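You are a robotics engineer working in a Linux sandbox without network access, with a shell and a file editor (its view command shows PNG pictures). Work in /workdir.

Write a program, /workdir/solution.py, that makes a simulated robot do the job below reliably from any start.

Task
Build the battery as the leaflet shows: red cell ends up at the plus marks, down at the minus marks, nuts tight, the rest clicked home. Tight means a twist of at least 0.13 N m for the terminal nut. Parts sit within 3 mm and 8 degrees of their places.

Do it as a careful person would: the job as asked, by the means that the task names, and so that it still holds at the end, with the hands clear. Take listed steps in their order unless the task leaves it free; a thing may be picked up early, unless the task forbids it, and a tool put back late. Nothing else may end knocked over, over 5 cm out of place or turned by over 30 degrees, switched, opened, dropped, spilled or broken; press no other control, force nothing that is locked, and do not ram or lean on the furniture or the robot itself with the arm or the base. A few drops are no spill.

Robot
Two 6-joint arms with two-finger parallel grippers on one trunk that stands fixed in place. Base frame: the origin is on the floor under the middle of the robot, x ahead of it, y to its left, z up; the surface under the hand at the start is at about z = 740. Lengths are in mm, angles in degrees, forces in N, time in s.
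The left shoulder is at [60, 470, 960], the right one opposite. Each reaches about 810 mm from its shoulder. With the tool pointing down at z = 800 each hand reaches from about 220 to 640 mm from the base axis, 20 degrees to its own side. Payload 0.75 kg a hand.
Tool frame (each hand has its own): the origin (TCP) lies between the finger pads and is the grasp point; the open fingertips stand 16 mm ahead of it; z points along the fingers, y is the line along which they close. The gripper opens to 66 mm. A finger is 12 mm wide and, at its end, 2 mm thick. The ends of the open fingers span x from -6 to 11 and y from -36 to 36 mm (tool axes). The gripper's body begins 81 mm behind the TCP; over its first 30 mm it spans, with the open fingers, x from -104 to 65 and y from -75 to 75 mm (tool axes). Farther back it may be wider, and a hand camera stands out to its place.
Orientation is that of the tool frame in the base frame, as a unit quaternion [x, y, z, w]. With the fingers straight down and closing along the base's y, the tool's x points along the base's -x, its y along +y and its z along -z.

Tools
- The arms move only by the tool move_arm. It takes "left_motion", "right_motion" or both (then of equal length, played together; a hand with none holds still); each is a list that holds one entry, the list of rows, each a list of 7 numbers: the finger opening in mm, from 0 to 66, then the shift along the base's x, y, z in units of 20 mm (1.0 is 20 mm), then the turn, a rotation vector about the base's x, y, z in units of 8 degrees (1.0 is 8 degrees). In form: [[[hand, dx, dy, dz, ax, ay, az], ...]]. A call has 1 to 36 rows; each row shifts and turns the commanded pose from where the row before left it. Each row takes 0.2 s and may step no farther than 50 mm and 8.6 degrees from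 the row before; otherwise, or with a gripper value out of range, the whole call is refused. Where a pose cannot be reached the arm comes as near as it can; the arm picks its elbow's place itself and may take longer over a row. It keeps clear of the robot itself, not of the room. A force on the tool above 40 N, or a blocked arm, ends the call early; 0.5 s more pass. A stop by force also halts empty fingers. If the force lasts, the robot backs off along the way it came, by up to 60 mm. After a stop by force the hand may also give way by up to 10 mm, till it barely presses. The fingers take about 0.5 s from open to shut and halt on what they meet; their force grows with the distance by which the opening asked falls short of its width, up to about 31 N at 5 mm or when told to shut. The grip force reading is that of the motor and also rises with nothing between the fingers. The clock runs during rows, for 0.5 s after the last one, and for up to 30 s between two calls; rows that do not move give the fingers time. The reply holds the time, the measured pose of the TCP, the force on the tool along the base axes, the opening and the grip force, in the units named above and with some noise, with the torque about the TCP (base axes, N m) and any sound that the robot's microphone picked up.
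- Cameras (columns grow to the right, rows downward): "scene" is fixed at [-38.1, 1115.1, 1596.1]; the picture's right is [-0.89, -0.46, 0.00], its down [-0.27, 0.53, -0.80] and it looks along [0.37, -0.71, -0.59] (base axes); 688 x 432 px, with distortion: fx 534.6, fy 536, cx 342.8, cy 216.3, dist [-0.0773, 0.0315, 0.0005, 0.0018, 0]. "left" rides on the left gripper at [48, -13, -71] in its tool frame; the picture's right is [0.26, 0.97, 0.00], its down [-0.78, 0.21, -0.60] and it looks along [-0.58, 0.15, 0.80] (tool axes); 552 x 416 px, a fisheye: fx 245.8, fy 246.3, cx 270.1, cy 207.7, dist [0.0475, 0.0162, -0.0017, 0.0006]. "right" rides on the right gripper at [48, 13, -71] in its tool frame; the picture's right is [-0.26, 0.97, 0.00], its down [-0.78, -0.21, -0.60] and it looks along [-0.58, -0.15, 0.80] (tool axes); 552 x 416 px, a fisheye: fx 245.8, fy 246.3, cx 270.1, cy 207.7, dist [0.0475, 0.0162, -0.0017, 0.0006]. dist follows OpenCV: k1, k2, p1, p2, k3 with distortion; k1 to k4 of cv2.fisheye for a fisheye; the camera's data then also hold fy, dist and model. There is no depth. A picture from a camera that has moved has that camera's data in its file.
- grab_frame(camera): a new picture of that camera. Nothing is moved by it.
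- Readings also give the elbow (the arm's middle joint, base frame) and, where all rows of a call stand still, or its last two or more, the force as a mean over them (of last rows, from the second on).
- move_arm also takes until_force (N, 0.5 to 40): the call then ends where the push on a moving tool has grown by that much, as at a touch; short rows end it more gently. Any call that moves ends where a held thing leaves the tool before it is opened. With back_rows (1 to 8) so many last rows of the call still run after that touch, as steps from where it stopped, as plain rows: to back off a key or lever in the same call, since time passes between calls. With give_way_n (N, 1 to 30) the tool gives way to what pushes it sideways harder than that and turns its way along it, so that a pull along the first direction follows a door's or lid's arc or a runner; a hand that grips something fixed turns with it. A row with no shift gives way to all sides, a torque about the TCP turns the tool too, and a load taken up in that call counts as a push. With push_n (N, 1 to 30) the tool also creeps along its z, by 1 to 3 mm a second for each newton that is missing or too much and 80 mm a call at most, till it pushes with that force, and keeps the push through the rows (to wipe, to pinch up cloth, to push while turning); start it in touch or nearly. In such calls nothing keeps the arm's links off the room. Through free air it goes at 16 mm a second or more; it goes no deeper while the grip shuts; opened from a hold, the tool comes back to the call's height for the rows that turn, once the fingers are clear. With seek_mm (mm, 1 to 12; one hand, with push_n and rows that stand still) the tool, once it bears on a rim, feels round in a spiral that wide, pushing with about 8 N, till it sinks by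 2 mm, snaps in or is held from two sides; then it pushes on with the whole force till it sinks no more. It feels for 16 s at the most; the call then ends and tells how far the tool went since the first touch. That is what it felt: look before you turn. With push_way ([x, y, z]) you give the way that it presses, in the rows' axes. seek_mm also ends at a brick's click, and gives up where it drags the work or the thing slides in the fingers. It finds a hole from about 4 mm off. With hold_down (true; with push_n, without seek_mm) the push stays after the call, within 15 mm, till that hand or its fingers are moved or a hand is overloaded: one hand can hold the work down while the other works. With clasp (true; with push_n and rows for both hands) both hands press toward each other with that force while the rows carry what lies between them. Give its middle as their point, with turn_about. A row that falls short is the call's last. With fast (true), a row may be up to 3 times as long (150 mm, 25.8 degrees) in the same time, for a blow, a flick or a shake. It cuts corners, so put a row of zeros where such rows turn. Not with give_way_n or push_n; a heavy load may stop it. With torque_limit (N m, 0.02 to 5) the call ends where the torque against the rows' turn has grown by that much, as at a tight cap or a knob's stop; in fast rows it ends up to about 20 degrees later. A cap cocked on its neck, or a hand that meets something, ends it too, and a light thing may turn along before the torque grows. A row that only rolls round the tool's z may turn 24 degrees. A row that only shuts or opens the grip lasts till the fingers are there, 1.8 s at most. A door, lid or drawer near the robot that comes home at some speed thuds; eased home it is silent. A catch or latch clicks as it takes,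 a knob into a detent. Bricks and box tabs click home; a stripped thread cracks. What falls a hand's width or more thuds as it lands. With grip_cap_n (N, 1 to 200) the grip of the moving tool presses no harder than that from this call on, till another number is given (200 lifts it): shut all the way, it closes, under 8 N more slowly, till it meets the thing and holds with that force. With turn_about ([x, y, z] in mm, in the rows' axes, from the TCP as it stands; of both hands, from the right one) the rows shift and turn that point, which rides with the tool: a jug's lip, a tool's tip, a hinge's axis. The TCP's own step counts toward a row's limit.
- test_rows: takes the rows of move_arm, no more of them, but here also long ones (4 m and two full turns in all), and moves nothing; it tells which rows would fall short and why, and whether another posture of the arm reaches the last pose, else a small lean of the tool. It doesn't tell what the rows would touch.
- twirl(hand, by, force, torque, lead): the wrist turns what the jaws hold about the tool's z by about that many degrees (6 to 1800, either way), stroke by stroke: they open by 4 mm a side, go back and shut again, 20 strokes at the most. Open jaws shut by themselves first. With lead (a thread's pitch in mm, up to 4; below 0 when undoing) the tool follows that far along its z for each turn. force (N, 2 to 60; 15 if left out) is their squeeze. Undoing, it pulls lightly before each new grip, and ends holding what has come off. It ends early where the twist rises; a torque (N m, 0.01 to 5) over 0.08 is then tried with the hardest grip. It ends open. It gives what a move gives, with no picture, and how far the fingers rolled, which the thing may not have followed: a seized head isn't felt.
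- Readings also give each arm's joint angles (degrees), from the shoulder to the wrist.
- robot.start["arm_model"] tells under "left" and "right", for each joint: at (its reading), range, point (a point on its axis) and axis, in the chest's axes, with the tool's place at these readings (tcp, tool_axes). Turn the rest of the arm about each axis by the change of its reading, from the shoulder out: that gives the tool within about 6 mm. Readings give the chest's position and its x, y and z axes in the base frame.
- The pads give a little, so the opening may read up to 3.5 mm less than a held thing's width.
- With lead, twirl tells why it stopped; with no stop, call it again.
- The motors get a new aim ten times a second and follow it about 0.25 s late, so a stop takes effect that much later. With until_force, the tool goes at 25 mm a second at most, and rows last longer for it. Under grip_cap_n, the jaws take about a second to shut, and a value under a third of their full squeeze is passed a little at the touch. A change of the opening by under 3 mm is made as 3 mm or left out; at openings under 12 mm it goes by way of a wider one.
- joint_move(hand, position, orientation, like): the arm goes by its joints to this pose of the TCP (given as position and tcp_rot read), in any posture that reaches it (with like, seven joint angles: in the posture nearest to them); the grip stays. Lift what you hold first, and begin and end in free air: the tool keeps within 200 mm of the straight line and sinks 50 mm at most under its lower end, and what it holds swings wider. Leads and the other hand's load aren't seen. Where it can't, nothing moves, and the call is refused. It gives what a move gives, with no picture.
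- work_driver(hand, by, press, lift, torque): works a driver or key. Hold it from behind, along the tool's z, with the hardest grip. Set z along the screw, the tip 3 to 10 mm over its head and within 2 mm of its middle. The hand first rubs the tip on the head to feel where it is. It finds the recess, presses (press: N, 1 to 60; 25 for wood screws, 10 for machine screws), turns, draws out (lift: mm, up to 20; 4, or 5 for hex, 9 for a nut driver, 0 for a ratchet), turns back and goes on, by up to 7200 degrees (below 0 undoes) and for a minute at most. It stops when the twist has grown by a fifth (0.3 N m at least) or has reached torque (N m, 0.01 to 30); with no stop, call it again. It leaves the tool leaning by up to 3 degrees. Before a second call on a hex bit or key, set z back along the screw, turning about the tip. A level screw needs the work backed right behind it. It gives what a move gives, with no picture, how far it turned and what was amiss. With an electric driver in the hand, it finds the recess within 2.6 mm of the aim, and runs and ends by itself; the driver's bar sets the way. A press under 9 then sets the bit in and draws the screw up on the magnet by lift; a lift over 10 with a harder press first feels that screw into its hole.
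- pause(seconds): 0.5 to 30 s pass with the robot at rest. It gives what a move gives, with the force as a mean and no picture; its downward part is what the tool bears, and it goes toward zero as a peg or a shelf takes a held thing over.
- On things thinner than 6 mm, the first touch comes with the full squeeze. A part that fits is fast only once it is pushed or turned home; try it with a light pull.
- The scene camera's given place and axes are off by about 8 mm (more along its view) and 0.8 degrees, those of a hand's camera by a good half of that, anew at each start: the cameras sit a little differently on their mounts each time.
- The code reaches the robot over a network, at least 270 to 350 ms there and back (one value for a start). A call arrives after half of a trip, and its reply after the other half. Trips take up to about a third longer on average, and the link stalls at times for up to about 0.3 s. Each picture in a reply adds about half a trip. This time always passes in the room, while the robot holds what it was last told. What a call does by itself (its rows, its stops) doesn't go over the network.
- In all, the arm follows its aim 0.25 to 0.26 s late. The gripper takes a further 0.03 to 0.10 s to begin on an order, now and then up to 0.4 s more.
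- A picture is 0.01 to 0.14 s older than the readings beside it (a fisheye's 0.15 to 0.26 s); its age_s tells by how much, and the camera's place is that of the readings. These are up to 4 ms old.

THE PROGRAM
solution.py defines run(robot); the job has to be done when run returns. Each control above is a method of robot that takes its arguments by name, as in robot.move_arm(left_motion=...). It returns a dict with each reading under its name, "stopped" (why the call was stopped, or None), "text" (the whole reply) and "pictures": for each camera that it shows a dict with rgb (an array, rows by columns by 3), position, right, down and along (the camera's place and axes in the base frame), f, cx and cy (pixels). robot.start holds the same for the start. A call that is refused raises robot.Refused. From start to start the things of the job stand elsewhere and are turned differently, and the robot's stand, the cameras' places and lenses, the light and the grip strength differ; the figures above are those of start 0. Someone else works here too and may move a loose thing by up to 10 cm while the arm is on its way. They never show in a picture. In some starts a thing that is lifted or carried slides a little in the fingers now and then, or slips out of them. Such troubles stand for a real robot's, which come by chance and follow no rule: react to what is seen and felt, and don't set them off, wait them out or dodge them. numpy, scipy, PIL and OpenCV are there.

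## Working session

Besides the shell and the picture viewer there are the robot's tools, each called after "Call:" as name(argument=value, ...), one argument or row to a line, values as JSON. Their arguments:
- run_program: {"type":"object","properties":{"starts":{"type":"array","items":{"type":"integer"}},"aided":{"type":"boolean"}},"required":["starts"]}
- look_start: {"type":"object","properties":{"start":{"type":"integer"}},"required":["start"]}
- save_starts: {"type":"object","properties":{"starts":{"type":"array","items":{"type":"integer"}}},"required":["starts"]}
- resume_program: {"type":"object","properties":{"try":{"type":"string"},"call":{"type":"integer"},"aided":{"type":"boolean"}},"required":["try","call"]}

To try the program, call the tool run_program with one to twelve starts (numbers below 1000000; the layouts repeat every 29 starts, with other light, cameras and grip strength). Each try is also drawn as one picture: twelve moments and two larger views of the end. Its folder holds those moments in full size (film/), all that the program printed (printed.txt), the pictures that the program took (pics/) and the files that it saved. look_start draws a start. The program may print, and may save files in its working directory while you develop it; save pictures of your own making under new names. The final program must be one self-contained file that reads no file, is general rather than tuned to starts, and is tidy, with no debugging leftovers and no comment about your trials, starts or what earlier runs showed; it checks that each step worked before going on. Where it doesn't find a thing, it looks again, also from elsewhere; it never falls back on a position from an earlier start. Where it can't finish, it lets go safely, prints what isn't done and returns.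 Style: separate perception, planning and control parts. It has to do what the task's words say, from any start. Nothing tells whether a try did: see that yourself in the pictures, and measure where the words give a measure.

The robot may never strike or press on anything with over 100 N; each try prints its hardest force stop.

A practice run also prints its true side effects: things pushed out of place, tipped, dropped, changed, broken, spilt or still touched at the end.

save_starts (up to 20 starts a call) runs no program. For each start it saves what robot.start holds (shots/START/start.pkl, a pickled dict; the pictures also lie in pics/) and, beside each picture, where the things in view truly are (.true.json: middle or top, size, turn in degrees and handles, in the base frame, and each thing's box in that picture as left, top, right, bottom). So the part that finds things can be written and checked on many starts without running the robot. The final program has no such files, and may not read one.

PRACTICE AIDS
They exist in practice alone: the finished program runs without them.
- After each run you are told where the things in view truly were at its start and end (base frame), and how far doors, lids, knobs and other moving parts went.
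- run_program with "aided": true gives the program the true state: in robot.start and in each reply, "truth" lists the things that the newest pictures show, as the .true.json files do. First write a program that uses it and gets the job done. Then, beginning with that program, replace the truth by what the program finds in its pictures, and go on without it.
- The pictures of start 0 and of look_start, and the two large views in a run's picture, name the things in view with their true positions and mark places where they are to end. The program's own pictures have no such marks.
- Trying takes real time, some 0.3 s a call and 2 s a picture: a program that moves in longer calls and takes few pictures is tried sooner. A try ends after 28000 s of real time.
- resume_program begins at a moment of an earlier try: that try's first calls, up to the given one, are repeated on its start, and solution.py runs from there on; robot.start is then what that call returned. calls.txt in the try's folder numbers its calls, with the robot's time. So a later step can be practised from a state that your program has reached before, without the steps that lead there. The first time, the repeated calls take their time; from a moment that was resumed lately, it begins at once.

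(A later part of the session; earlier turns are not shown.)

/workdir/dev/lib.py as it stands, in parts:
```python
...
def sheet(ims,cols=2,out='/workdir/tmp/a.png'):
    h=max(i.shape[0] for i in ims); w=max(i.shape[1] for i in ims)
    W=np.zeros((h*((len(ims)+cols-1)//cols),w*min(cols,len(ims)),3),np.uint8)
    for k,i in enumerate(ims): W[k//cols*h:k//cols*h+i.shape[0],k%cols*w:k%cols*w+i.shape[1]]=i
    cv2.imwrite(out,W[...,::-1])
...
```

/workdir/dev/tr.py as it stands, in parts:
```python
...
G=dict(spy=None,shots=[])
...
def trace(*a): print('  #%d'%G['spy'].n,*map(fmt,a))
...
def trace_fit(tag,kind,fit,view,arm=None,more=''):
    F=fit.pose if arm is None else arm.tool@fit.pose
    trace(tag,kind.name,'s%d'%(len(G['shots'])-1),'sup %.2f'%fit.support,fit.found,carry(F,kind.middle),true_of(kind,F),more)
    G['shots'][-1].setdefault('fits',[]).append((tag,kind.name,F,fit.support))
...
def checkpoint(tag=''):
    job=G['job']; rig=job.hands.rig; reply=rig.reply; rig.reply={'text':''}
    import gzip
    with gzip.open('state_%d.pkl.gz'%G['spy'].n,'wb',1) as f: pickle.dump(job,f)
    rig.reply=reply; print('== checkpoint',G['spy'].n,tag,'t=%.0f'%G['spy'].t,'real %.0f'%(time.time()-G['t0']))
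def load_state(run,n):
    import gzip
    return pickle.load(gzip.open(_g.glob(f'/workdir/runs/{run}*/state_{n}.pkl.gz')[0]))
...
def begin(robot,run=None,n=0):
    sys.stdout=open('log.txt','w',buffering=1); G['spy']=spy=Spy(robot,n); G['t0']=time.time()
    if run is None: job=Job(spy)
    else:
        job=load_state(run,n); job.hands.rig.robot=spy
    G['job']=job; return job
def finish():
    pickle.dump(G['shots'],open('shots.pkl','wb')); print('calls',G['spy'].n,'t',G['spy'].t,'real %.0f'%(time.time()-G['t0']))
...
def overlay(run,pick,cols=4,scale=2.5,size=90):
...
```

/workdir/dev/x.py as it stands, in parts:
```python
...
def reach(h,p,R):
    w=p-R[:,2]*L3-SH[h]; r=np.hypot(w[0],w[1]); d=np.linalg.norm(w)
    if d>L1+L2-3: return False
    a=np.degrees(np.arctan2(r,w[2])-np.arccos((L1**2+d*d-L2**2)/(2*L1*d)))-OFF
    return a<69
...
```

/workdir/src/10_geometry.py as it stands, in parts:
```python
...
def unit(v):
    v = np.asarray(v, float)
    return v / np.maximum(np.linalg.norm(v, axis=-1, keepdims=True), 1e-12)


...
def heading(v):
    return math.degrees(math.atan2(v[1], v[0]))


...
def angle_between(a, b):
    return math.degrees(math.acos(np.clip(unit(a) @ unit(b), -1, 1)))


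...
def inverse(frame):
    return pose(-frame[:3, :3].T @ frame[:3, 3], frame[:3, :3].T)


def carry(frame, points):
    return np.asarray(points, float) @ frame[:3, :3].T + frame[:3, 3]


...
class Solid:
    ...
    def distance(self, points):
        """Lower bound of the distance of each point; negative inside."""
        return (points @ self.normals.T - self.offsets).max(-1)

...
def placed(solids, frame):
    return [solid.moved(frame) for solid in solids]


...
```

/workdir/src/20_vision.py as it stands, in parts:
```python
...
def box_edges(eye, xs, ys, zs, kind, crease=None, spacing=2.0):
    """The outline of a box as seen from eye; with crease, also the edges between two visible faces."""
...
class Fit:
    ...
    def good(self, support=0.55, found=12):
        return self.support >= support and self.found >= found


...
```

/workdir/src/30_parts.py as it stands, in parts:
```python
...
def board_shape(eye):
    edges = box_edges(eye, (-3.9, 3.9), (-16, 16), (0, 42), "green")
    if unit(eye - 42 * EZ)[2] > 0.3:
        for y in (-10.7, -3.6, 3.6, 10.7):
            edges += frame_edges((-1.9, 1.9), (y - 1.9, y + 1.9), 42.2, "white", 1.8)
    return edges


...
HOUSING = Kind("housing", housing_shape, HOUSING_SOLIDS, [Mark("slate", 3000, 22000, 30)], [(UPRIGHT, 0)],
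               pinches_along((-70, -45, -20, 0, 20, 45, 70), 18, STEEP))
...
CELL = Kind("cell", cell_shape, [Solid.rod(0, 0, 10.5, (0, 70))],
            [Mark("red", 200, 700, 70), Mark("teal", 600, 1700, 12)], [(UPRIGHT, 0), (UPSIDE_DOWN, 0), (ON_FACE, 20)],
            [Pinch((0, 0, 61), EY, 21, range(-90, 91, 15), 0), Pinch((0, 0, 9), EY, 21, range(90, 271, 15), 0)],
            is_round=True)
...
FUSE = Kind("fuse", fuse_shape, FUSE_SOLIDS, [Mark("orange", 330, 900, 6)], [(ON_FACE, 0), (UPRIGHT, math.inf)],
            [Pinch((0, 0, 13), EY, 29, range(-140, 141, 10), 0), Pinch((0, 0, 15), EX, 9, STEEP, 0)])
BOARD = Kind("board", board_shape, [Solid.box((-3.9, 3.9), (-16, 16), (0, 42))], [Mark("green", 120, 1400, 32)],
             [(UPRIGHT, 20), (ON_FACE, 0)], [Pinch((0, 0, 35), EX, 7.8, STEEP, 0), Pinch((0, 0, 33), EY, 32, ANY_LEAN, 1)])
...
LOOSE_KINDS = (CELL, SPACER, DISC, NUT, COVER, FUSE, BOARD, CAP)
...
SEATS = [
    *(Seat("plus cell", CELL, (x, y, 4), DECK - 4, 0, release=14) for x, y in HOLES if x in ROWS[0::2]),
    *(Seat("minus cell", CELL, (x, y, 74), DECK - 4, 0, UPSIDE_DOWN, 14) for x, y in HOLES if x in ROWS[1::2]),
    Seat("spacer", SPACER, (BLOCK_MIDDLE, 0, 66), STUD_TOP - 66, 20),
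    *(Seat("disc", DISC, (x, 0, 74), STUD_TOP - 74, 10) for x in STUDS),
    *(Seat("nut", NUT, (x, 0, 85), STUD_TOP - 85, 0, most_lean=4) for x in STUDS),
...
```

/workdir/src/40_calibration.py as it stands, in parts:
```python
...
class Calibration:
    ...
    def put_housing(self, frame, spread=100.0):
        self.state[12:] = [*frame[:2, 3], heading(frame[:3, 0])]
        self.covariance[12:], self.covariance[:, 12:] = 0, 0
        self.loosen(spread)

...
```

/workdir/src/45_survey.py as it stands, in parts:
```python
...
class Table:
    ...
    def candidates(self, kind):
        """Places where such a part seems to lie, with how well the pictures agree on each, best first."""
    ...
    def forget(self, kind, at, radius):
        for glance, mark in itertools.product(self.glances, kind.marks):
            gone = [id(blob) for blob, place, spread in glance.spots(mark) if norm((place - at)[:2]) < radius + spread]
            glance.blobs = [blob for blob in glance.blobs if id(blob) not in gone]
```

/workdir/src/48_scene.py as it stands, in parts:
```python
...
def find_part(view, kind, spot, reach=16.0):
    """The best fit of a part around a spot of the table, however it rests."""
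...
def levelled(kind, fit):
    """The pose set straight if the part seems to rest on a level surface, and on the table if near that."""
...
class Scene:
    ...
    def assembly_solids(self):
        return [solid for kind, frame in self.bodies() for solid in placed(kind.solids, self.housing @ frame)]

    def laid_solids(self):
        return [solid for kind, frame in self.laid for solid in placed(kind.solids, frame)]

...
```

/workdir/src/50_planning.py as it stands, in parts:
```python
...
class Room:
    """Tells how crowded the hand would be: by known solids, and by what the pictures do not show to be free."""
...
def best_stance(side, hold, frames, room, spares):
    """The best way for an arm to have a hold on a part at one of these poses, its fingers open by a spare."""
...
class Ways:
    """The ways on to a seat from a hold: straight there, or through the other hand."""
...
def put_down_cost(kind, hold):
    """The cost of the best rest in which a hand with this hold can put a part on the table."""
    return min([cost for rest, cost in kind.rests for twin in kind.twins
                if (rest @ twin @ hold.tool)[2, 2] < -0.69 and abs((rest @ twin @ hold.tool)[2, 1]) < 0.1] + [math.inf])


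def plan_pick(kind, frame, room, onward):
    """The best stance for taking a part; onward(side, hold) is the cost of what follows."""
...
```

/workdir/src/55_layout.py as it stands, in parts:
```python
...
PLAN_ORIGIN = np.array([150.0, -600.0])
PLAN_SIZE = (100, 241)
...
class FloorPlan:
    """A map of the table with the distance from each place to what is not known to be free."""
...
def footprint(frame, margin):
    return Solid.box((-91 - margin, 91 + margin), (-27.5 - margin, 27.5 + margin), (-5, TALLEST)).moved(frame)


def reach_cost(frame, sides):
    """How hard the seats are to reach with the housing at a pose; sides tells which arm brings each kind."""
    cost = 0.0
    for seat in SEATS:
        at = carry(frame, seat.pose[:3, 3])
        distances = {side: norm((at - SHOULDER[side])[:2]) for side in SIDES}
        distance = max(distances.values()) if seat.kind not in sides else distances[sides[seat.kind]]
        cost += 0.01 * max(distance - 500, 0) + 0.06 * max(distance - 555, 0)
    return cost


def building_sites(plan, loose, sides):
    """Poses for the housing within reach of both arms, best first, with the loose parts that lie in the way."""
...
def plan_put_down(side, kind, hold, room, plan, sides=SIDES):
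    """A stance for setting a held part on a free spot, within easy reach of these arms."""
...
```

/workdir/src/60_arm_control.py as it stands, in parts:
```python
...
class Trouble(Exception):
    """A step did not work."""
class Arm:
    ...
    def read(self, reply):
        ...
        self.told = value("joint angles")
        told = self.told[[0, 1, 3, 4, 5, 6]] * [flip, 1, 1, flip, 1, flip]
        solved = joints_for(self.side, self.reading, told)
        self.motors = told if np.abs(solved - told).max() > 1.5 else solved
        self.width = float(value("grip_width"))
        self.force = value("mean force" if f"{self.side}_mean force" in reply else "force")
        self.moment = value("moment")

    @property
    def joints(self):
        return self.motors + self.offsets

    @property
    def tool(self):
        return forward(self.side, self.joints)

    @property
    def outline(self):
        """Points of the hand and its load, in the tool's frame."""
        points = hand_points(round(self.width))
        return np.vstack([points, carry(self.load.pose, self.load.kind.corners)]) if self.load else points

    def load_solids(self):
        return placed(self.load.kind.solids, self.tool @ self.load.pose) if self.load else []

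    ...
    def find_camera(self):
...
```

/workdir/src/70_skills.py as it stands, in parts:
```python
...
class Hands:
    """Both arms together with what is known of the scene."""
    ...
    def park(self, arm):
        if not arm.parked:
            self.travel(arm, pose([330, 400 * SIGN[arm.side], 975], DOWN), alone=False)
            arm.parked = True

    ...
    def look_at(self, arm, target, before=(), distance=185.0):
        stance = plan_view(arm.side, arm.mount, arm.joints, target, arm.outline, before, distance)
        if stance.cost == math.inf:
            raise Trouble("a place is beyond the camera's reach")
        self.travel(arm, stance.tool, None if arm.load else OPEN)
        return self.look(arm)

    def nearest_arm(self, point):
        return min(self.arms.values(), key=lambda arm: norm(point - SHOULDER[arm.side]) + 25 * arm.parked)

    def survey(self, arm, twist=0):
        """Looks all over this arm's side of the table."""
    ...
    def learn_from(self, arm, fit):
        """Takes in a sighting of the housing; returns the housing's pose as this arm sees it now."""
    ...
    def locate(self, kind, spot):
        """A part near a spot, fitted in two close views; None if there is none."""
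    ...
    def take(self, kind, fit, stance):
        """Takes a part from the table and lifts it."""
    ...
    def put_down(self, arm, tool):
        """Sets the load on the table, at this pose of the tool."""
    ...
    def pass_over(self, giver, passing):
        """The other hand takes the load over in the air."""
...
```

```bash
cd /workdir; cat src/75_fitting.py src/80_job.py dev/lib.py dev/tr.py solution.py
```

```text
# ======================================================================================
# CONTROL 3: fitting a held part into its seat
# ======================================================================================

class Fitting:
    """Brings the load of one arm into a seat."""

    def __init__(self, hands, seat, stance):
        self.hands, self.scene, self.seat, self.stance = hands, hands.scene, seat, stance
        self.arm, self.housing = hands.arms[stance.side], hands.scene.housing
        self.goal = inverse(self.housing) @ shifted(stance.tool @ self.arm.load.pose, -seat.release * EZ)
        low = seat.kind.corners[np.argmin(seat.kind.corners @ self.goal[2, :3])]
        self.foot = np.array([0, 0, low[2]])

    def tool_at(self, height, aside=(0, 0)):
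        """The tool's pose with the part so high above its seat."""
        return self.housing @ pose([*aside, height]) @ self.goal @ inverse(self.arm.load.pose)

    def place(self):
        """Where the part's foot is now, from its seat, along the housing's axes."""
        foot = carry(inverse(self.housing) @ self.arm.tool @ self.arm.load.pose, self.foot)
        return foot - carry(self.goal, self.foot)

    def best_sight(self):
        """A pose near the seat, at the safe height, from which the load hides little of the housing."""
        arm, options = self.arm, []
        above = raised(arm.side, self.tool_at(self.seat.travel + 20), arm.outline)
        view = copy.copy(self.scene.table.glances[-1].view)
        for shift in grid(60, 60 * EX, 60 * EY):
            tool = within_reach(arm.side, shifted(above, shift))
            view.eye = tool @ arm.mount
            view.blinds = placed(finger_solids(arm.width) + placed(arm.load.kind.solids, arm.load.pose), tool)
            count = len(visible_edges(view, self.scene.assembly_shape, self.housing))
            options.append(Stance(0.5 * norm(shift) - min(count, 200), arm.side, None, tool, None))
        return cheapest(options).tool

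    def approach(self):
        self.hands.travel(self.arm, self.best_sight())
        view = self.hands.look(self.arm)
        self.hands.feel_load(self.arm, view)
        housing = self.hands.see_housing(self.arm, view)
        if housing is None or norm(gap(housing, self.housing)[0]) > 12:
            raise Trouble("the housing is no longer where it was")
        self.housing = housing
        self.hands.travel(self.arm, self.tool_at(self.seat.travel + 8))

    def aim(self, aside=(0, 0)):
        """Lines the part up just above its seat's mouth."""
        arm = self.arm
        for _ in range(3):
            view = arm.look()
            self.hands.feel_load(arm, view)
            fit = fit_pose([(view, self.scene.assembly_shape)], self.housing, [1.5, 1.5, 1, 0.4, 0.4, 0.6],
                           others=arm.load_solids())
            trace_fit("aim", HOUSING, fit, view, None, offset_of(fit.pose, self.housing))
            if fit.good(0.45, 25):
                self.housing = fit.pose
            target = self.tool_at(self.seat.travel + 4, aside)
            trace("aim", self.place(), gap(target, arm.tool)[1])
            if norm(self.place()[:2] - aside) < 0.6 and norm(gap(target, arm.tool)[1]) < 1:
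                break
            arm.settle(target, 0.5, carry(arm.load.pose, self.foot))
            self.hands.check_load(arm)

    def lower(self, aside=(0, 0)):
        """Lowers the part stage by stage; returns the height at which it comes to rest."""
        heights = [*np.arange(self.seat.travel - 4, self.seat.release + 1, -7.0), self.seat.release - 1]
        for height in heights:
            self.arm.follow(self.arm.line_to(self.tool_at(height, aside), 5), False)
            self.hands.check_load(self.arm)
            trace("lower", height, self.place(), "F", self.arm.force)
            if self.place()[2] > height + 2.5:
                break
        self.scene.calibration.loosen(1.5)
        return self.place()[2]


# ======================================================================================
# CONTROL 4: the job, step by step
# ======================================================================================

class Job:
    def __init__(self, robot):
        self.hands = Hands(robot)
        self.scene, self.arms = self.hands.scene, self.hands.arms

    def get_ready(self):
        for arm in (self.arms["right"], self.arms["left"]):
            self.hands.park(arm)
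            if not any(arm.find_camera() for _ in range(3)):
                print(f"The {arm.side} fingers do not show clearly; the camera's given place is used.")
        for arm in self.arms.values():
            self.hands.survey(arm)
        self.find_housing()
        for arm in sorted(self.arms.values(), key=lambda arm: arm.parked):
            self.hands.calibrate(arm, 3)

    def find_housing(self):
        hands = self.hands
        for _, spot in self.scene.table.candidates(HOUSING)[:4]:
            arm = hands.nearest_arm(spot)
            view = hands.look_at(arm, spot, distance=220)
            fit = find_part(view, HOUSING, spot, 45)
            trace_fit("look", HOUSING, fit, view)
            if fit.good(0.5, 60):
                self.scene.calibration.put_housing(fit.pose)
                hands.learn_from(arm, fit)
                hands.housing_known = True
                return
        raise Trouble("the housing was not found")

    def loose_parts(self):
        """The likeliest places of the parts that are still to be fitted."""
        parts, housing = [], footprint(self.scene.housing, 5)
        for kind in LOOSE_KINDS:
            wanted = sum(seat.kind is kind for seat in SEATS if seat not in self.scene.fitted)
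            spots = [at for votes, at in self.scene.table.candidates(kind)
                     if votes > 1.5 and housing.distance(at[None])[0] > 0]
            parts += [(kind, at) for at in spots[:wanted]]
        return parts


"""all of src/ in one namespace, for development"""
import glob as _g, pickle, json, time, sys
for _f in sorted(_g.glob('/workdir/src/*.py')):
    exec(compile(open(_f).read(),_f,'exec'))
np.set_printoptions(precision=2,suppress=True,linewidth=170)
def read_pose(o,h): return pose(o[h+'_position'],Rotation.from_quat(o[h+'_tcp_rot']).as_matrix())
def pic_pose(p):
    u,_,v=np.linalg.svd(np.column_stack([p['right'],p['down'],p['along']])); return pose(p['position'],u@v)
def draw(view,sets,scale=2,crop=None,gamma=.8):
    im=(255*np.clip(view.rgb/255,0,1)**gamma).astype(np.uint8)
    im=cv2.resize(im,None,fx=scale,fy=scale,interpolation=cv2.INTER_CUBIC)
    for uv,col in sets:
        for u in uv:
            if np.isfinite(u).all() and abs(u).max()<5000: cv2.circle(im,tuple(int(round(x)) for x in ((u+.5)*scale-.5)*8),9,col,-1,cv2.LINE_AA,3)
    if crop is not None:
        x0,y0,x1,y1=[int(c*scale) for c in crop]; im=im[max(y0,0):y1,max(x0,0):x1]
    return im
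def sheet(ims,cols=2,out='/workdir/tmp/a.png'):
    h=max(i.shape[0] for i in ims); w=max(i.shape[1] for i in ims)
    W=np.zeros((h*((len(ims)+cols-1)//cols),w*min(cols,len(ims)),3),np.uint8)
    for k,i in enumerate(ims): W[k//cols*h:k//cols*h+i.shape[0],k%cols*w:k%cols*w+i.shape[1]]=i
    cv2.imwrite(out,W[...,::-1])
PAL=[(220,0,0),(0,150,0),(0,0,230),(200,140,0),(170,0,200),(0,160,170),(90,90,90)]
def plot(series,w=320,h=300,title='',bold=None):
    """series: list of (x,y)"""
    im=np.full((h,w,3),255,np.uint8)
    X=np.concatenate([s[0] for s in series]); Y=np.concatenate([s[1] for s in series])
    x0,x1,y0,y1=np.nanmin(X),np.nanmax(X)+1e-6,np.nanmin(Y),np.nanmax(Y)+1e-6
    f=lambda x,y:(int(35+(x-x0)/(x1-x0)*(w-45)),int(h-20-(y-y0)/(y1-y0)*(h-40)))
    def ticks(a,b):
        st=min([s for s in (.1,.2,.5,1,2,5,10,20,50,100,200,500) if (b-a)/s<8] or [1000]); return np.arange(np.ceil(a/st)*st,b,st)
    for t in ticks(x0,x1): cv2.line(im,f(t,y0),f(t,y1),(220,220,220)); cv2.putText(im,'%g'%round(t,2),(f(t,y0)[0]-8,h-5),0,.38,(0,0,0))
    for t in ticks(y0,y1): cv2.line(im,f(x0,t),f(x1,t),(220,220,220)); cv2.putText(im,'%g'%round(t,2),(2,f(x0,t)[1]+4),0,.38,(0,0,0))
    for k,(x,y) in enumerate(series):
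        P=[f(a,b) for a,b in zip(x,y) if np.isfinite(a+b)]
        cv2.polylines(im,[np.array(P)],False,PAL[k%7],2 if k==bold else 1,cv2.LINE_AA)
        for p in P: cv2.circle(im,p,2 if k==bold else 1,PAL[k%7],-1)
    cv2.putText(im,title,(40,12),0,.45,(0,0,0)); return im
def shots(run,pick=None):
    S=pickle.load(open(sorted(_g.glob(f'/workdir/runs/{run}*/shots.pkl'))[0],'rb'))
    if pick is not None: S=[S[i] for i in pick]
    for s in S:
        if s['pic']['rgb'].ndim<3: s['pic']['rgb']=cv2.imdecode(s['pic']['rgb'],1)
        s['view']=View(s['pic'],s['tool']@s['mount'],s['mat'] if s['mat'] is not None else MAT_COLOUR,placed(finger_solids(s['width']),s['tool']),s['side'],s['motors'])
    return S
def label(im,t):
    im=im.copy(); cv2.putText(im,str(t),(4,14),0,.5,(255,0,255),1,cv2.LINE_AA); return im
def gallery(run,pick,cols=3,scale=1.1,crop=None):
    S=shots(run); I=[i for i,s in enumerate(S) if (i in pick if not isinstance(pick,str) else any(p in s['tag'] for p in pick.split('|')))]
    sheet([label(draw(S[i]['view'],[],scale,crop,1),'%d %s'%(i,S[i]['tag'])) for i in I],cols)
"""development logging around the real program"""
from lib import *
import lib, copyreg, os, traceback
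def extra(o):
    return [l for l in o['text'].split('\n') if not l.startswith(('left_','right_','chest','t:','left joints','right joints'))]
class Spy:
    def __init__(s,robot,n=0):
        s.r=robot; s.start=robot.start; s.Refused=robot.Refused; s.n=n; s.truth=robot.start.get('truth'); s.t=0
    def __getattr__(s,name):
        if name.startswith('__'): raise AttributeError(name)
        f=getattr(s.r,name)
        def g(**k):
            o=f(**k); s.n+=1
            if o.get('truth'): s.truth=o['truth']
            if name=='grab_frame': s.last_pic=o['pictures']
            else:
                s.t=o.get('t',s.t)
                if extra(o) or o['stopped']: print('   #%d'%s.n,name,o.get('t'),o['stopped'],extra(o))
            return o
        return g
G=dict(spy=None,shots=[])
NAMES=dict(housing='battery housing',cell='battery cell',spacer='cell spacer',disc='copper contact disc',nut='terminal nut',cover='battery cover',board='balance board',fuse='fuse',cap='cap')
def fmt(a):
    if isinstance(a,np.ndarray): return '['+' '.join('%.1f'%x for x in a.ravel())+']'
    if isinstance(a,(float,np.floating)): return '%.1f'%a
    return str(a)
def trace(*a): print('  #%d'%G['spy'].n,*map(fmt,a))
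def true_of(kind,frame):
    T=[t for t in G['spy'].truth or [] if NAMES[kind.name] in t['name']]
    if not T: return ''
    m=carry(frame,kind.middle); t=min(T,key=lambda t:norm(m-t['centre']))
    return 'err '+fmt(m-t['centre'])+' tilt %.0f/%s'%(angle_between(frame[:3,2],EZ),t['tilt'])+('' if kind.is_round else ' yaw %.1f'%wrap(heading(frame[:3,0])-t['yaw'],180))
def trace_fit(tag,kind,fit,view,arm=None,more=''):
    F=fit.pose if arm is None else arm.tool@fit.pose
    trace(tag,kind.name,'s%d'%(len(G['shots'])-1),'sup %.2f'%fit.support,fit.found,carry(F,kind.middle),true_of(kind,F),more)
    G['shots'][-1].setdefault('fits',[]).append((tag,kind.name,F,fit.support))
lib.trace=trace; lib.trace_fit=trace_fit
_look=Arm.look
def look(arm,*a,**k):
    v=_look(arm,*a,**k); r=G['spy']; p=dict(r.last_pic[arm.side]); p['rgb']=cv2.imencode('.jpg',p['rgb'],[1,97,cv2.IMWRITE_JPEG_SAMPLING_FACTOR,cv2.IMWRITE_JPEG_SAMPLING_FACTOR_444])[1]
    G['shots'].append(dict(tag='',side=arm.side,pic=p,tool=arm.tool,mount=arm.mount,mat=arm.mat,width=arm.width,motors=arm.motors,truth=r.truth,n=r.n,
        load=arm.load and (arm.load.kind.name,arm.load.pose),fitted=[SEATS.index(s) for s in G['job'].scene.fitted],H=G['job'].scene.housing)); return v
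Arm.look=look
KINDS={k.name:k for k in (HOUSING,)+LOOSE_KINDS}
def _kind(n): return KINDS[n]
def _seat(i): return SEATS[i]
def _none(): return None
copyreg.pickle(Kind,lambda k:(_kind,(k.name,))); copyreg.pickle(Seat,lambda s:(_seat,(SEATS.index(s),))); copyreg.pickle(Spy,lambda s:(_none,()))
def checkpoint(tag=''):
    job=G['job']; rig=job.hands.rig; reply=rig.reply; rig.reply={'text':''}
    import gzip
    with gzip.open('state_%d.pkl.gz'%G['spy'].n,'wb',1) as f: pickle.dump(job,f)
    rig.reply=reply; print('== checkpoint',G['spy'].n,tag,'t=%.0f'%G['spy'].t,'real %.0f'%(time.time()-G['t0']))
def load_state(run,n):
    import gzip
    return pickle.load(gzip.open(_g.glob(f'/workdir/runs/{run}*/state_{n}.pkl.gz')[0]))
import glob as _g
def begin(robot,run=None,n=0):
    sys.stdout=open('log.txt','w',buffering=1); G['spy']=spy=Spy(robot,n); G['t0']=time.time()
    if run is None: job=Job(spy)
    else:
        job=load_state(run,n); job.hands.rig.robot=spy
    G['job']=job; return job
def finish():
    pickle.dump(G['shots'],open('shots.pkl','wb')); print('calls',G['spy'].n,'t',G['spy'].t,'real %.0f'%(time.time()-G['t0']))
def state(*names):
    G['spy'].grab_frame(camera='scene')
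    for t in G['spy'].truth:
        if any(n in t['name'] for n in names): print('   truth',t['name'],t['centre'],t['yaw'],t['tilt'],t['foot_top_z'])
def overlay(run,pick,cols=4,scale=2.5,size=90):
    S=shots(run,pick); ims=[]
    for i,s in zip(pick,S):
        v=s['view']; sets=[]; c=v.size/2; sc=Scene(); sc.fitted=[SEATS[k] for k in s['fitted']]
        for tag,name,F,sup in s.get('fits',[]):
            k=KINDS[name]; shape=sc.assembly_shape if name=='housing' else k.shape
            others=placed(KINDS[s['load'][0]].solids,s['tool']@s['load'][1]) if s['load'] and name=='housing' else ()
            e=visible_edges(v,shape,F,others); sets.append((v.project(carry(F,e.points)),(255,0,255) if name!='housing' else (0,0,255)))
            if name!='housing' or len(sets)==1: c=v.project(carry(F,k.middle))
        c=np.clip(c,size,np.maximum(v.size-size,size))
        ims.append(label(draw(v,sets,scale,(c[0]-size,c[1]-size,c[0]+size,c[1]+size)),'%d %s'%(i,[(f[0],f[1],round(f[3],2)) for f in s.get('fits',[])])))
    sheet(ims,cols)
import sys; sys.path.insert(0,'/workdir/dev')
from tr import *
def run(robot):
  job=begin(robot)
  try:
    job.get_ready(); checkpoint('ready')
    parts=job.loose_parts()
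    for k,at in parts: print(k.name,at.round())
    for k in (NUT,DISC,FUSE,BOARD,CAP,SPACER,COVER):
        for kk,at in parts:
            if kk is k:
                try: job.hands.locate(k,at)
                except Trouble as e: print('TROUBLE',e)
  except Exception: traceback.print_exc(file=sys.stdout)
  finally: finish()
```

```bash
cd /workdir; cat runs/017_start2/log.txt | cut -c1-190; echo; cat runs/017_start12/log.txt | cut -c1-190 | grep -v housing
```

```text
  #43 look housing s18 sup 0.98 346 [584.3 -90.5 791.4] err [1.3 3.5 5.4] tilt 0/0 yaw -0.8 
  #43 housing right 0.98 346 [0.0 0.0 5.4 -0.1 0.1 0.0] H [583.4 -91.4 -170.8] off [0.0 0.4 0.2 -0.1 -0.3 -0.0]
  #45 housing right 0.97 355 [-0.5 0.0 0.1 0.1 0.1 -0.2] H [583.6 -91.0 -170.9] off [0.0 0.4 0.2 0.0 -0.4 -0.1]
  #47 housing right 0.95 314 [-0.1 2.2 -1.2 0.5 0.2 -1.1] H [579.6 -89.0 -169.6] off [-0.0 0.2 0.3 1.2 -0.1 -2.4]
  #49 housing right 0.95 339 [1.4 0.6 0.6 0.3 -0.0 0.0] H [579.5 -89.2 -169.6] off [-0.0 0.3 0.2 1.2 0.0 -2.4]
  #53 housing left 0.97 322 [-4.5 -2.5 0.3 0.0 -3.3 1.3] H [584.3 -94.8 -170.6] off [-0.8 0.4 0.2 1.6 -1.9 1.5]
  #56 housing left 0.97 348 [-0.7 1.7 1.0 0.6 -0.6 -0.1] H [584.8 -95.3 -170.9] off [-1.0 0.6 0.0 2.1 -1.6 1.6]
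  #58 housing left 0.96 347 [2.1 -0.7 -1.5 -0.2 -0.3 -0.4] H [585.1 -95.7 -170.7] off [-1.1 0.6 -0.1 2.6 -1.7 0.9]
== checkpoint 58 ready t=122 real 69
cell [360. 336. 810.]
cell [477. 148. 810.]
cell [420. 245. 810.]
cell [463.  86. 810.]
cell [423. 196. 810.]
cell [426. 147. 810.]
cell [505. 282. 810.]
cell [467.  88. 752.]
spacer [402. -65. 752.]
disc [ 605. -212.  744.]
disc [ 311. -209.  744.]
nut [ 398. -269.  752.]
nut [ 437. -239.  752.]
cover [ 653. -385.  764.]
fuse [ 605. -211.  746.]
board [ 475. -377.  772.]
cap [ 555. -400.  751.]
  #61 look nut s25 sup 0.48 25 [392.9 -273.1 752.7] err [-3.1 -2.1 2.7] tilt 180/90 
  #63 again nut s26 sup 0.78 35 [399.5 -273.3 751.7] err [3.5 -2.3 1.7] tilt 89/90 
  #65 look nut s27 sup 0.98 51 [435.3 -237.0 752.9] err [0.3 -1.0 -8.1] tilt 1/0 
  #67 again nut s28 sup 0.94 49 [436.4 -238.5 755.4] err [1.4 -2.5 -5.6] tilt 1/0 
  #69 look disc s29 sup 0.21 14 [602.1 -220.2 745.4] err [297.1 -12.2 -0.6] tilt 30/0 
  #71 look disc s30 sup 1.00 68 [305.5 -208.4 745.0] err [0.5 -0.4 -1.0] tilt 1/0 
  #73 again disc s31 sup 1.00 68 [307.6 -208.5 741.7] err [2.6 -0.5 -4.3] tilt 1/0 
  #75 look fuse s32 sup 0.92 110 [613.7 -213.7 738.1]  
  #77 again fuse s33 sup 0.84 101 [611.9 -215.8 738.0]  
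  #79 look board s34 sup 0.32 36 [488.4 -388.0 762.1] err [6.4 -10.0 0.1] tilt 6/0 yaw 1.2 
  #81 look cap s35 sup 1.00 70 [554.0 -399.1 747.7]  
  #83 again cap s36 sup 1.00 70 [555.9 -401.1 744.5]  
  #85 look spacer s37 sup 0.85 149 [398.2 -60.2 742.3] err [3.2 -1.2 -3.7] tilt 1/0 yaw -1.5 
  #87 again spacer s38 sup 0.86 153 [397.1 -59.8 741.8] err [2.1 -0.8 -4.2] tilt 1/0 yaw -1.6 
  #89 look cover s39 sup 1.00 130 [659.8 -390.0 751.0] err [-0.2 -3.0 -4.0] tilt 0/0 yaw -1.0 
  #91 again cover s40 sup 1.00 119 [661.0 -389.9 750.0] err [1.0 -2.9 -5.0] tilt 0/0 yaw -1.2 
calls 91 t 208.2 real 115

== checkpoint 58 ready t=124 real 70
cell [605. 230. 810.]
cell [557. 467. 810.]
cell [380. 300. 810.]
cell [453. 229. 810.]
cell [497. 398. 810.]
cell [515.  95. 810.]
cell [446. 447. 810.]
cell [444. 398. 810.]
spacer [650. 455. 752.]
disc [427.  28. 744.]
disc [324. -65. 744.]
nut [470.  22. 752.]
nut [443. 166. 752.]
cover [ 719. -228.  764.]
fuse [426.  29. 746.]
board [ 518. -188.  772.]
cap [525.  44. 751.]
  #61 look nut s25 sup 0.90 47 [473.7 26.5 740.2] err [1.7 -0.5 -6.8] tilt 0/0 
  #63 again nut s26 sup 0.85 44 [474.9 26.2 739.4] err [2.9 -0.8 -7.6] tilt 1/0 
  #65 look nut s27 sup 0.13 7 [438.9 165.7 750.0] err [-33.1 138.7 3.0] tilt 90/0 
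  #67 look disc s28 sup 0.15 10 [416.7 30.5 742.8] err [95.7 96.5 -3.2] tilt 29/0 
  #70 look disc s29 sup 1.00 68 [324.2 -66.9 746.2] err [3.2 -0.9 0.2] tilt 1/0 
  #72 again disc s30 sup 1.00 68 [324.0 -67.1 744.3] err [3.0 -1.1 -1.7] tilt 1/0 
  #75 look fuse s31 sup 0.97 117 [421.7 30.0 737.5]  
  #77 again fuse s32 sup 0.95 114 [420.5 29.8 736.8]  
  #80 look board s33 sup 0.76 85 [525.4 -189.9 757.1] err [2.4 0.1 -4.9] tilt 5/0 yaw -0.3 
  #82 again board s34 sup 0.73 82 [524.1 -188.4 758.6] err [1.1 1.6 -3.4] tilt 6/0 yaw -0.3 
  #85 look cap s35 sup 1.00 70 [527.3 43.8 747.8]  
  #87 again cap s36 sup 1.00 70 [530.0 45.8 742.5]  
  #89 look spacer s37 sup 0.85 152 [656.1 461.3 752.4] err [1.1 0.3 -2.6] tilt 9/9 yaw 0.2 
  #91 again spacer s38 sup 0.91 145 [656.2 461.1 753.2] err [1.2 0.1 -1.8] tilt 9/9 yaw 0.1 
  #94 look cover s39 sup 1.00 130 [740.8 -231.7 751.5] err [1.8 0.3 -3.5] tilt 1/0 yaw 0.2 
  #96 again cover s40 sup 1.00 130 [740.5 -232.7 750.6] err [1.5 -0.7 -4.4] tilt 1/0 yaw 0.1 
calls 96 t 245.1 real 128
```

```bash
cd /workdir; cat > tmp/o1.py <<'E'
import sys; sys.path.insert(0,'/workdir/dev')
from tr import *
overlay('017_start2',[25,26,27,28,29,32,34,35],4,2.2,70)
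E
python3 tmp/o1.py && cat tmp/reach.py | head -20; cat > tmp/bot.py <<'E'
import json,glob,collections
B=collections.defaultdict(list)
for n in range(29):
    seen=set()
    for f in glob.glob(f'/workdir/shots/{n}/pics/*.true.json'):
        d=json.load(open(f))
        for t in (d if isinstance(d,list) else d.get('things',d)):
            key=(t['name'],tuple(t['centre']))
            if key in seen: continue
            seen.add(key); B[t['name']].append((t['foot_top_z'][0]-740,t['tilt'],n))
for k,v in B.items():
    print(k,len(v),[(a,b,c) for a,b,c in sorted(v) if abs(a)>1 or b>1][:40])
E
python3 tmp/bot.py
```

```text
import sys; sys.path.insert(0,'/workdir/dev')
from lib import *
def things(n):
    D={}
    for f in sorted(_g.glob(f'/workdir/shots/{n}/pics/*.true.json')):
        j=json.load(open(f)); j=j if isinstance(j,list) else j.get('things',j)
        for t in j: D[(t['name'],tuple(t['centre']))]=t
    return list(D.values())
import glob as _g
def best(c,yaw,xs,z):
    out=[]
    for side in SIDES:
        b=None
        for x in xs:
            for lean in (0,10,-10,20,-20,30,-30,40,-40,45,-45):
                R=turn(EZ*yaw)@turn(EY*lean)@DOWN
                p=np.array([*c[:2],z])+bearing(yaw)*x
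                w=p-R[:,2]*(199.7+10)-SHOULDER[side]
                s=norm(w)
                if b is None or s<b[0]: b=(round(s),side[0],x,lean)
battery housing 29 []
battery cell 231 [(4.0, 0, 0), (4.0, 0, 0), (4.0, 0, 0), (4.0, 0, 0), (4.0, 0, 1), (4.0, 0, 1), (4.0, 0, 2), (4.0, 0, 2), (4.0, 0, 2), (4.0, 0, 2), (4.0, 0, 3), (4.0, 0, 3), (4.0, 0, 3), (4.0, 0, 4), (4.0, 0, 4), (4.0, 0, 5), (4.0, 0, 5), (4.0, 0, 5), (4.0, 0, 5), (4.0, 0, 5), (4.0, 0, 6), (4.0, 0, 6), (4.0, 0, 6), (4.0, 0, 6), (4.0, 0, 7), (4.0, 0, 7), (4.0, 0, 7), (4.0, 0, 7), (4.0, 0, 8), (4.0, 0, 8), (4.0, 0, 8), (4.0, 0, 9), (4.0, 0, 9), (4.0, 0, 10), (4.0, 0, 10), (4.0, 0, 11), (4.0, 0, 11), (4.0, 0, 11), (4.0, 0, 11), (4.0, 0, 12)]
cell spacer 29 [(0.0, 7, 18), (0.0, 9, 12), (0.0, 10, 9), (0.0, 10, 16), (0.0, 11, 13), (0.0, 11, 23), (0.0, 19, 5), (1.0, 13, 7), (3.0, 9, 20), (3.0, 13, 6), (4.0, 16, 22), (13.0, 0, 0)]
copper contact disc 58 [(-3.0, 21, 22), (-3.0, 22, 6), (14.0, 0, 18)]
terminal nut 58 [(0.0, 90, 2), (0.0, 90, 20), (0.0, 180, 12), (0.0, 180, 26), (14.0, 0, 2), (14.0, 0, 4), (14.0, 0, 8), (14.0, 0, 17), (14.0, 0, 17), (14.0, 0, 19), (14.0, 0, 20), (14.0, 0, 22), (14.0, 0, 22), (14.0, 0, 23), (14.0, 0, 25), (14.0, 0, 26), (14.0, 0, 28)]
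battery cover 29 []
balance board 29 []
blade fuse 1 [(0.0, 90, 3)]
```

View /workdir/tmp/a.png

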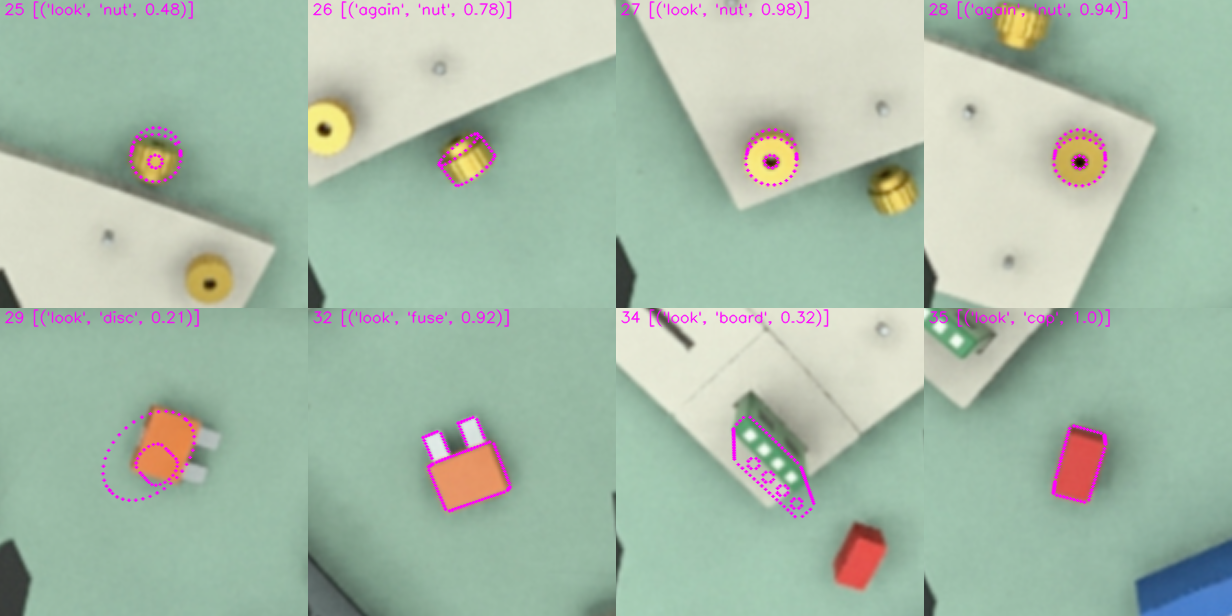

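```bash
cd /workdir; python3 - <<'E'
import re
def sub(f,a,b,n=1):
    s=open(f).read(); assert s.count(a)>=1,(f,a); open(f,'w').write(s.replace(a,b) if n==0 else s.replace(a,b,n))
sub('src/30_parts.py','''    edges = box_edges(eye, (-3.9, 3.9), (-16, 16), (0, 42), "green")
    if unit(eye - 42 * EZ)[2] > 0.3:
''','''    edges = box_edges(eye, (-3.9, 3.9), (-16, 16), (0, 42), "green")
    if unit(eye - 42 * EZ)[2] > 0.3:
        edges = edges[edges.points[:, 2] > 30]
''')
sub('src/55_layout.py','''        cost += 0.01 * max(distance - 500, 0) + 0.06 * max(distance - 555, 0)
    return cost
''','''        cost += 0.01 * max(distance - 500, 0) + 0.06 * max(distance - 555, 0)
    from_socket = angle_between(-frame[:3, 0], (frame[:3, 3] - SHOULDER[sides.get(FUSE, "right")]) * [1, 1, 0])
    return cost + 0.06 * max(from_socket - 65, 0)
''')
E
cat > src/80_job.py <<'E'
# ======================================================================================
# CONTROL 4: the job, step by step
# ======================================================================================

MOVE_COST = 2.0


class Job:
    def __init__(self, robot):
        self.hands = Hands(robot)
        self.scene, self.arms = self.hands.scene, self.hands.arms

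    def get_ready(self):
        for arm in (self.arms["right"], self.arms["left"]):
            self.hands.park(arm)
            if not any(arm.find_camera() for _ in range(3)):
                print(f"The {arm.side} fingers do not show clearly; the camera's given place is used.")
        for arm in self.arms.values():
            self.hands.survey(arm)
        self.find_housing()
        self.calibrate(3)

    def calibrate(self, count):
        for arm in sorted(self.arms.values(), key=lambda arm: arm.parked):
            self.hands.calibrate(arm, count)

    def find_housing(self):
        hands = self.hands
        for _, spot in self.scene.table.candidates(HOUSING)[:4]:
            arm = hands.nearest_arm(spot)
            view = hands.look_at(arm, spot, distance=220)
            fit = find_part(view, HOUSING, spot, 45)
            trace_fit("look", HOUSING, fit, view)
            if fit.good(0.5, 60):
                self.scene.calibration.put_housing(fit.pose)
                hands.learn_from(arm, fit)
                hands.housing_known = True
                return
        raise Trouble("the housing was not found")

    def spots_of(self, kind):
        """The places where parts of a kind seem to lie loose, with their votes."""
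        housing = footprint(self.scene.housing, 5)
        return [(votes, at) for votes, at in self.scene.table.candidates(kind) if housing.distance(at[None])[0] > 0]

    def loose_parts(self):
        """The likeliest places of the parts that are still to be fitted."""
        parts = []
        for kind in LOOSE_KINDS:
            wanted = sum(seat.kind is kind for seat in SEATS if seat not in self.scene.fitted)
            parts += [(kind, at) for votes, at in self.spots_of(kind)[:wanted + 1] if votes > 1.5]
        return parts

    # ---- step 1: the housing goes where both arms can work on it

    def place_housing(self):
        hands, scene = self.hands, self.scene
        loose = self.loose_parts()
        sides = {kind: "left" if at[1] > 0 else "right" for kind, at in reversed(loose) if kind is not CELL}
        room = Room(scene.table, scene.laid_solids(), scene.assembly_solids())
        plan = FloorPlan(room, [(at, kind.radius + 22) for kind, at in loose if kind is not BOARD])
        sites = building_sites(plan, loose, sides)
        trace("here", reach_cost(scene.housing, sides), "sites", len(sites), [(round(c, 1), f[:2, 3], heading(f[:3, 0]), len(w)) for c, f, w in sites[:3]])
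        if not sites or reach_cost(scene.housing, sides) < sites[0][0] + MOVE_COST:
            return
        _, site, in_way = sites[0]
        for kind, at in in_way:
            self.clear_away(kind, at, site)
        stance = plan_pick(HOUSING, scene.housing, room, lambda side, hold: best_stance(side, hold, [site], room, (11,)).cost)
        trace("stance", stance.cost, stance.side)
        arm = self.arms[stance.side]
        hands.housing_known = False
        hands.take(HOUSING, Fit(scene.housing, VIEW_SPREAD, 1, 1), stance)
        scene.calibration.put_housing(hands.put_down(arm, site @ inverse(arm.load.pose)), 5)
        hands.housing_known = True
        self.calibrate(2)

    def clear_away(self, kind, spot, site):
        hands = self.hands
        fit = hands.locate(kind, spot)
        if fit is None:
            return
        frame = levelled(kind, fit)
        stance = plan_pick(kind, frame, hands.room(placed(kind.solids, frame)), lambda side, hold: put_down_cost(kind, hold))
        arm = self.arms[stance.side]
        hands.take(kind, fit, stance)
        self.set_aside(arm, [arm.side], [footprint(site, 30)])

    def set_aside(self, arm, sides=SIDES, avoid=()):
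        """Puts the load on a free spot that these arms can reach."""
        kind, room = arm.load.kind, self.hands.room()
        plan = FloorPlan(room, avoid=[footprint(self.scene.housing, 25), *avoid])
        stance = plan_put_down(arm.side, kind, arm.hold, room, plan, sides)
        trace("aside", stance.cost, stance.tool)
        if stance.cost == math.inf:
            raise Trouble(f"there is no room to put the {kind.name} down")
        self.scene.laid.append((kind, self.hands.put_down(arm, stance.tool)))

    # ---- the other steps: a part goes into its seat

    def fetch(self, seat, ways):
        """Takes a part for a seat from the table."""
        hands, kind = self.hands, seat.kind
        spots = [carry(frame, kind.middle) for other, frame in self.scene.laid if other is kind]
        for spot in spots + [at for _, at in self.spots_of(kind)]:
            fit = hands.locate(kind, spot)
            if fit is None:
                self.scene.table.forget(kind, spot, 0)
                continue
            frame = levelled(kind, fit)
            stance = plan_pick(kind, frame, hands.room(placed(kind.solids, frame)), ways.cost)
            trace("pick", stance.cost, stance.side, stance.opening, stance.tool[:3, 2] if stance.side else "")
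            if stance.cost < math.inf:
                hands.take(kind, fit, stance)
                return self.arms[stance.side]
        raise Trouble(f"no {kind.name} was found")

    def bring(self, seat):
        """Gets a part into a hand that can fit it; returns that hand's stance at the seat."""
        for _ in range(4):
            ways = Ways(seat, self.scene.housing, self.hands.room())
            arm = next((arm for arm in self.arms.values() if arm.load), None) or self.fetch(seat, ways)
            direct = ways.direct(arm.side, arm.hold)
            if direct.cost < PASS_COST:
                return direct
            passing = ways.passing(arm.side, arm.hold)
            aside = PUT_DOWN_COST + put_down_cost(seat.kind, arm.hold)
            trace("ways", direct.cost, passing.cost, aside)
            if direct.cost < min(passing.cost, aside):
                return direct
            if passing.cost < aside:
                self.hands.pass_over(arm, passing)
            else:
                self.set_aside(arm)
        raise Trouble(f"the {seat.name} cannot be brought to its seat")
E
python3 - <<'E'
def sub(f,a,b,n=1):
    s=open(f).read(); assert s.count(a)>=1,(f,a); open(f,'w').write(s.replace(a,b) if n==0 else s.replace(a,b,n))
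sub('/workdir/src/60_arm_control.py','''    def load_solids(self):''','''    @property
    def hold(self):
        return Hold(inverse(self.load.pose), self.load.width + 1, 0)

    def load_solids(self):''')
E
cat > solution.py <<'E'
import sys; sys.path.insert(0,'/workdir/dev')
from tr import *
def run(robot):
  job=begin(robot)
  try:
    job.get_ready(); checkpoint('ready')
    job.place_housing(); checkpoint('placed')
  except Exception: traceback.print_exc(file=sys.stdout)
  finally: finish()
E
cat > tmp/t3.py <<'E'
import sys; sys.path.insert(0,'/workdir/dev')
from tr import *
for run in ('017_start2','017_start12'):
    job=load_state(run,58); scene=job.scene
    t=time.time()
    loose = job.loose_parts()
    sides = {kind: "left" if at[1] > 0 else "right" for kind, at in reversed(loose) if kind is not CELL}
    room = Room(scene.table, scene.laid_solids(), scene.assembly_solids())
    plan = FloorPlan(room, [(at, kind.radius + 22) for kind, at in loose if kind is not BOARD])
    sites = building_sites(plan, loose, sides)
    print(run,time.time()-t,reach_cost(scene.housing,sides),len(sites),[(round(c, 1), f[:2, 3], heading(f[:3, 0]), len(w)) for c, f, w in sites[:3]])
    im=np.clip(plan.distances*4,0,255).astype(np.uint8)[::-1,::-1]
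    im=cv2.resize(np.dstack([im]*3),None,fx=4,fy=4,interpolation=0)
    f=lambda p:(int((PLAN_SIZE[1]-(p[1]-PLAN_ORIGIN[1])/5-.5)*4),int((PLAN_SIZE[0]-(p[0]-PLAN_ORIGIN[0])/5-.5)*4))
    for k,at in loose: cv2.circle(im,f(at),int(k.radius*.8*.7),(255,0,0),1); cv2.putText(im,k.name,f(at),0,.4,(255,0,255))
    for F,c in ((scene.housing,(0,0,255)),(sites[0][1],(0,200,0))):
        P=carry(F,[(-91,-27,0),(91,-27,0),(105,0,0),(91,27,0),(-91,27,0)]); cv2.polylines(im,[np.array([f(p) for p in P])],True,c,2)
    G.setdefault('ims',[]).append(im)
sheet(G['ims'],1)
E
python3 tmp/t3.py
```

```text
017_start2 1.8440909385681152 200.93001754781676 4964 [(np.float32(3.5), array([250., -40.]), -90.00000000000001, 0), (np.float32(3.7), array([240., -40.]), -90.00000000000001, 0), (3.8, array([260., -40.]), -90.00000000000001, 0)]
017_start12 1.781308650970459 74.10056580273104 4684 [(np.float32(6.5), array([230.,  20.]), 90.0, 0), (np.float32(6.8), array([230.,  30.]), 90.0, 0), (np.float64(6.9), array([240.,  20.]), 90.0, 0)]
```

View /workdir/tmp/a.png

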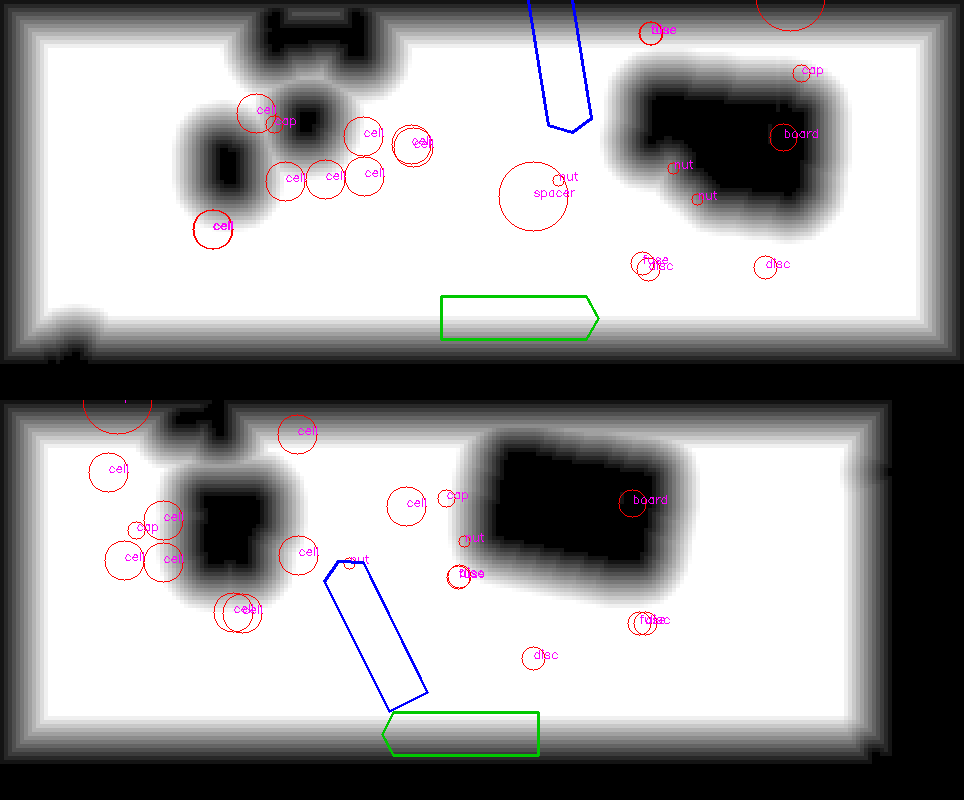

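Call:
run_program(
  starts=[25],
  aided=true,
)

```text
start 25: the program ran to its end; ended at 159 s after 71 calls; force stops 0; side effects: cp case is still touched; picture: runs/018_start25/film.png
truly, at the start (base frame, mm): battery housing middle [383.0, 101.0, 786.0], turned 170.0 degrees; battery cell middle [476.0, 463.0, 775.0], turned -38.0 degrees; battery cell middle [366.0, 320.0, 775.0], turned -148.0 degrees; battery cell middle [444.0, 300.0, 779.0], turned -90.0 degrees; battery cell middle [602.0, 119.0, 775.0], turned 85.0 degrees; battery cell middle [496.0, 400.0, 779.0], turned -90.0 degrees; battery cell middle [496.0, 350.0, 779.0], turned -90.0 degrees; battery cell middle [496.0, 300.0, 779.0], turned -90.0 degrees; battery cell middle [572.0, 75.0, 775.0], turned 132.0 degrees; cell spacer middle [592.0, 414.0, 746.0], turned 31.0 degrees; copper contact disc middle [498.0, -9.0, 746.0], turned -165.0 degrees; copper contact disc middle [421.0, -377.0, 746.0], turned 65.0 degrees; terminal nut middle [398.0, -69.0, 747.0], turned -89.0 degrees; terminal nut middle [423.0, -129.0, 761.0], turned 166.0 degrees; battery cover middle [329.0, -69.0, 755.0], turned -71.0 degrees; balance board middle [500.0, -257.0, 762.0], turned -90.0 degrees
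truly, at the end (base frame, mm): battery housing middle [232.0, -41.0, 809.0], turned -90.0 degrees; battery cell middle [476.0, 463.0, 775.0], turned -38.0 degrees; battery cell middle [366.0, 320.0, 775.0], turned -148.0 degrees; battery cell middle [444.0, 300.0, 779.0], turned -90.0 degrees; battery cell middle [602.0, 119.0, 775.0], turned 85.0 degrees; battery cell middle [496.0, 400.0, 779.0], turned -90.0 degrees; battery cell middle [496.0, 350.0, 779.0], turned -90.0 degrees; battery cell middle [496.0, 300.0, 779.0], turned -90.0 degrees; battery cell middle [572.0, 75.0, 775.0], turned 132.0 degrees; cell spacer middle [592.0, 414.0, 746.0], turned 31.0 degrees; copper contact disc middle [498.0, -9.0, 746.0], turned -165.0 degrees; copper contact disc middle [421.0, -377.0, 746.0], turned 65.0 degrees; terminal nut middle [398.0, -69.0, 747.0], turned -89.0 degrees; terminal nut middle [423.0, -129.0, 761.0], turned 166.0 degrees; battery cover middle [329.0, -69.0, 755.0], turned -71.0 degrees; balance board middle [500.0, -257.0, 762.0], turned -90.0 degrees
```

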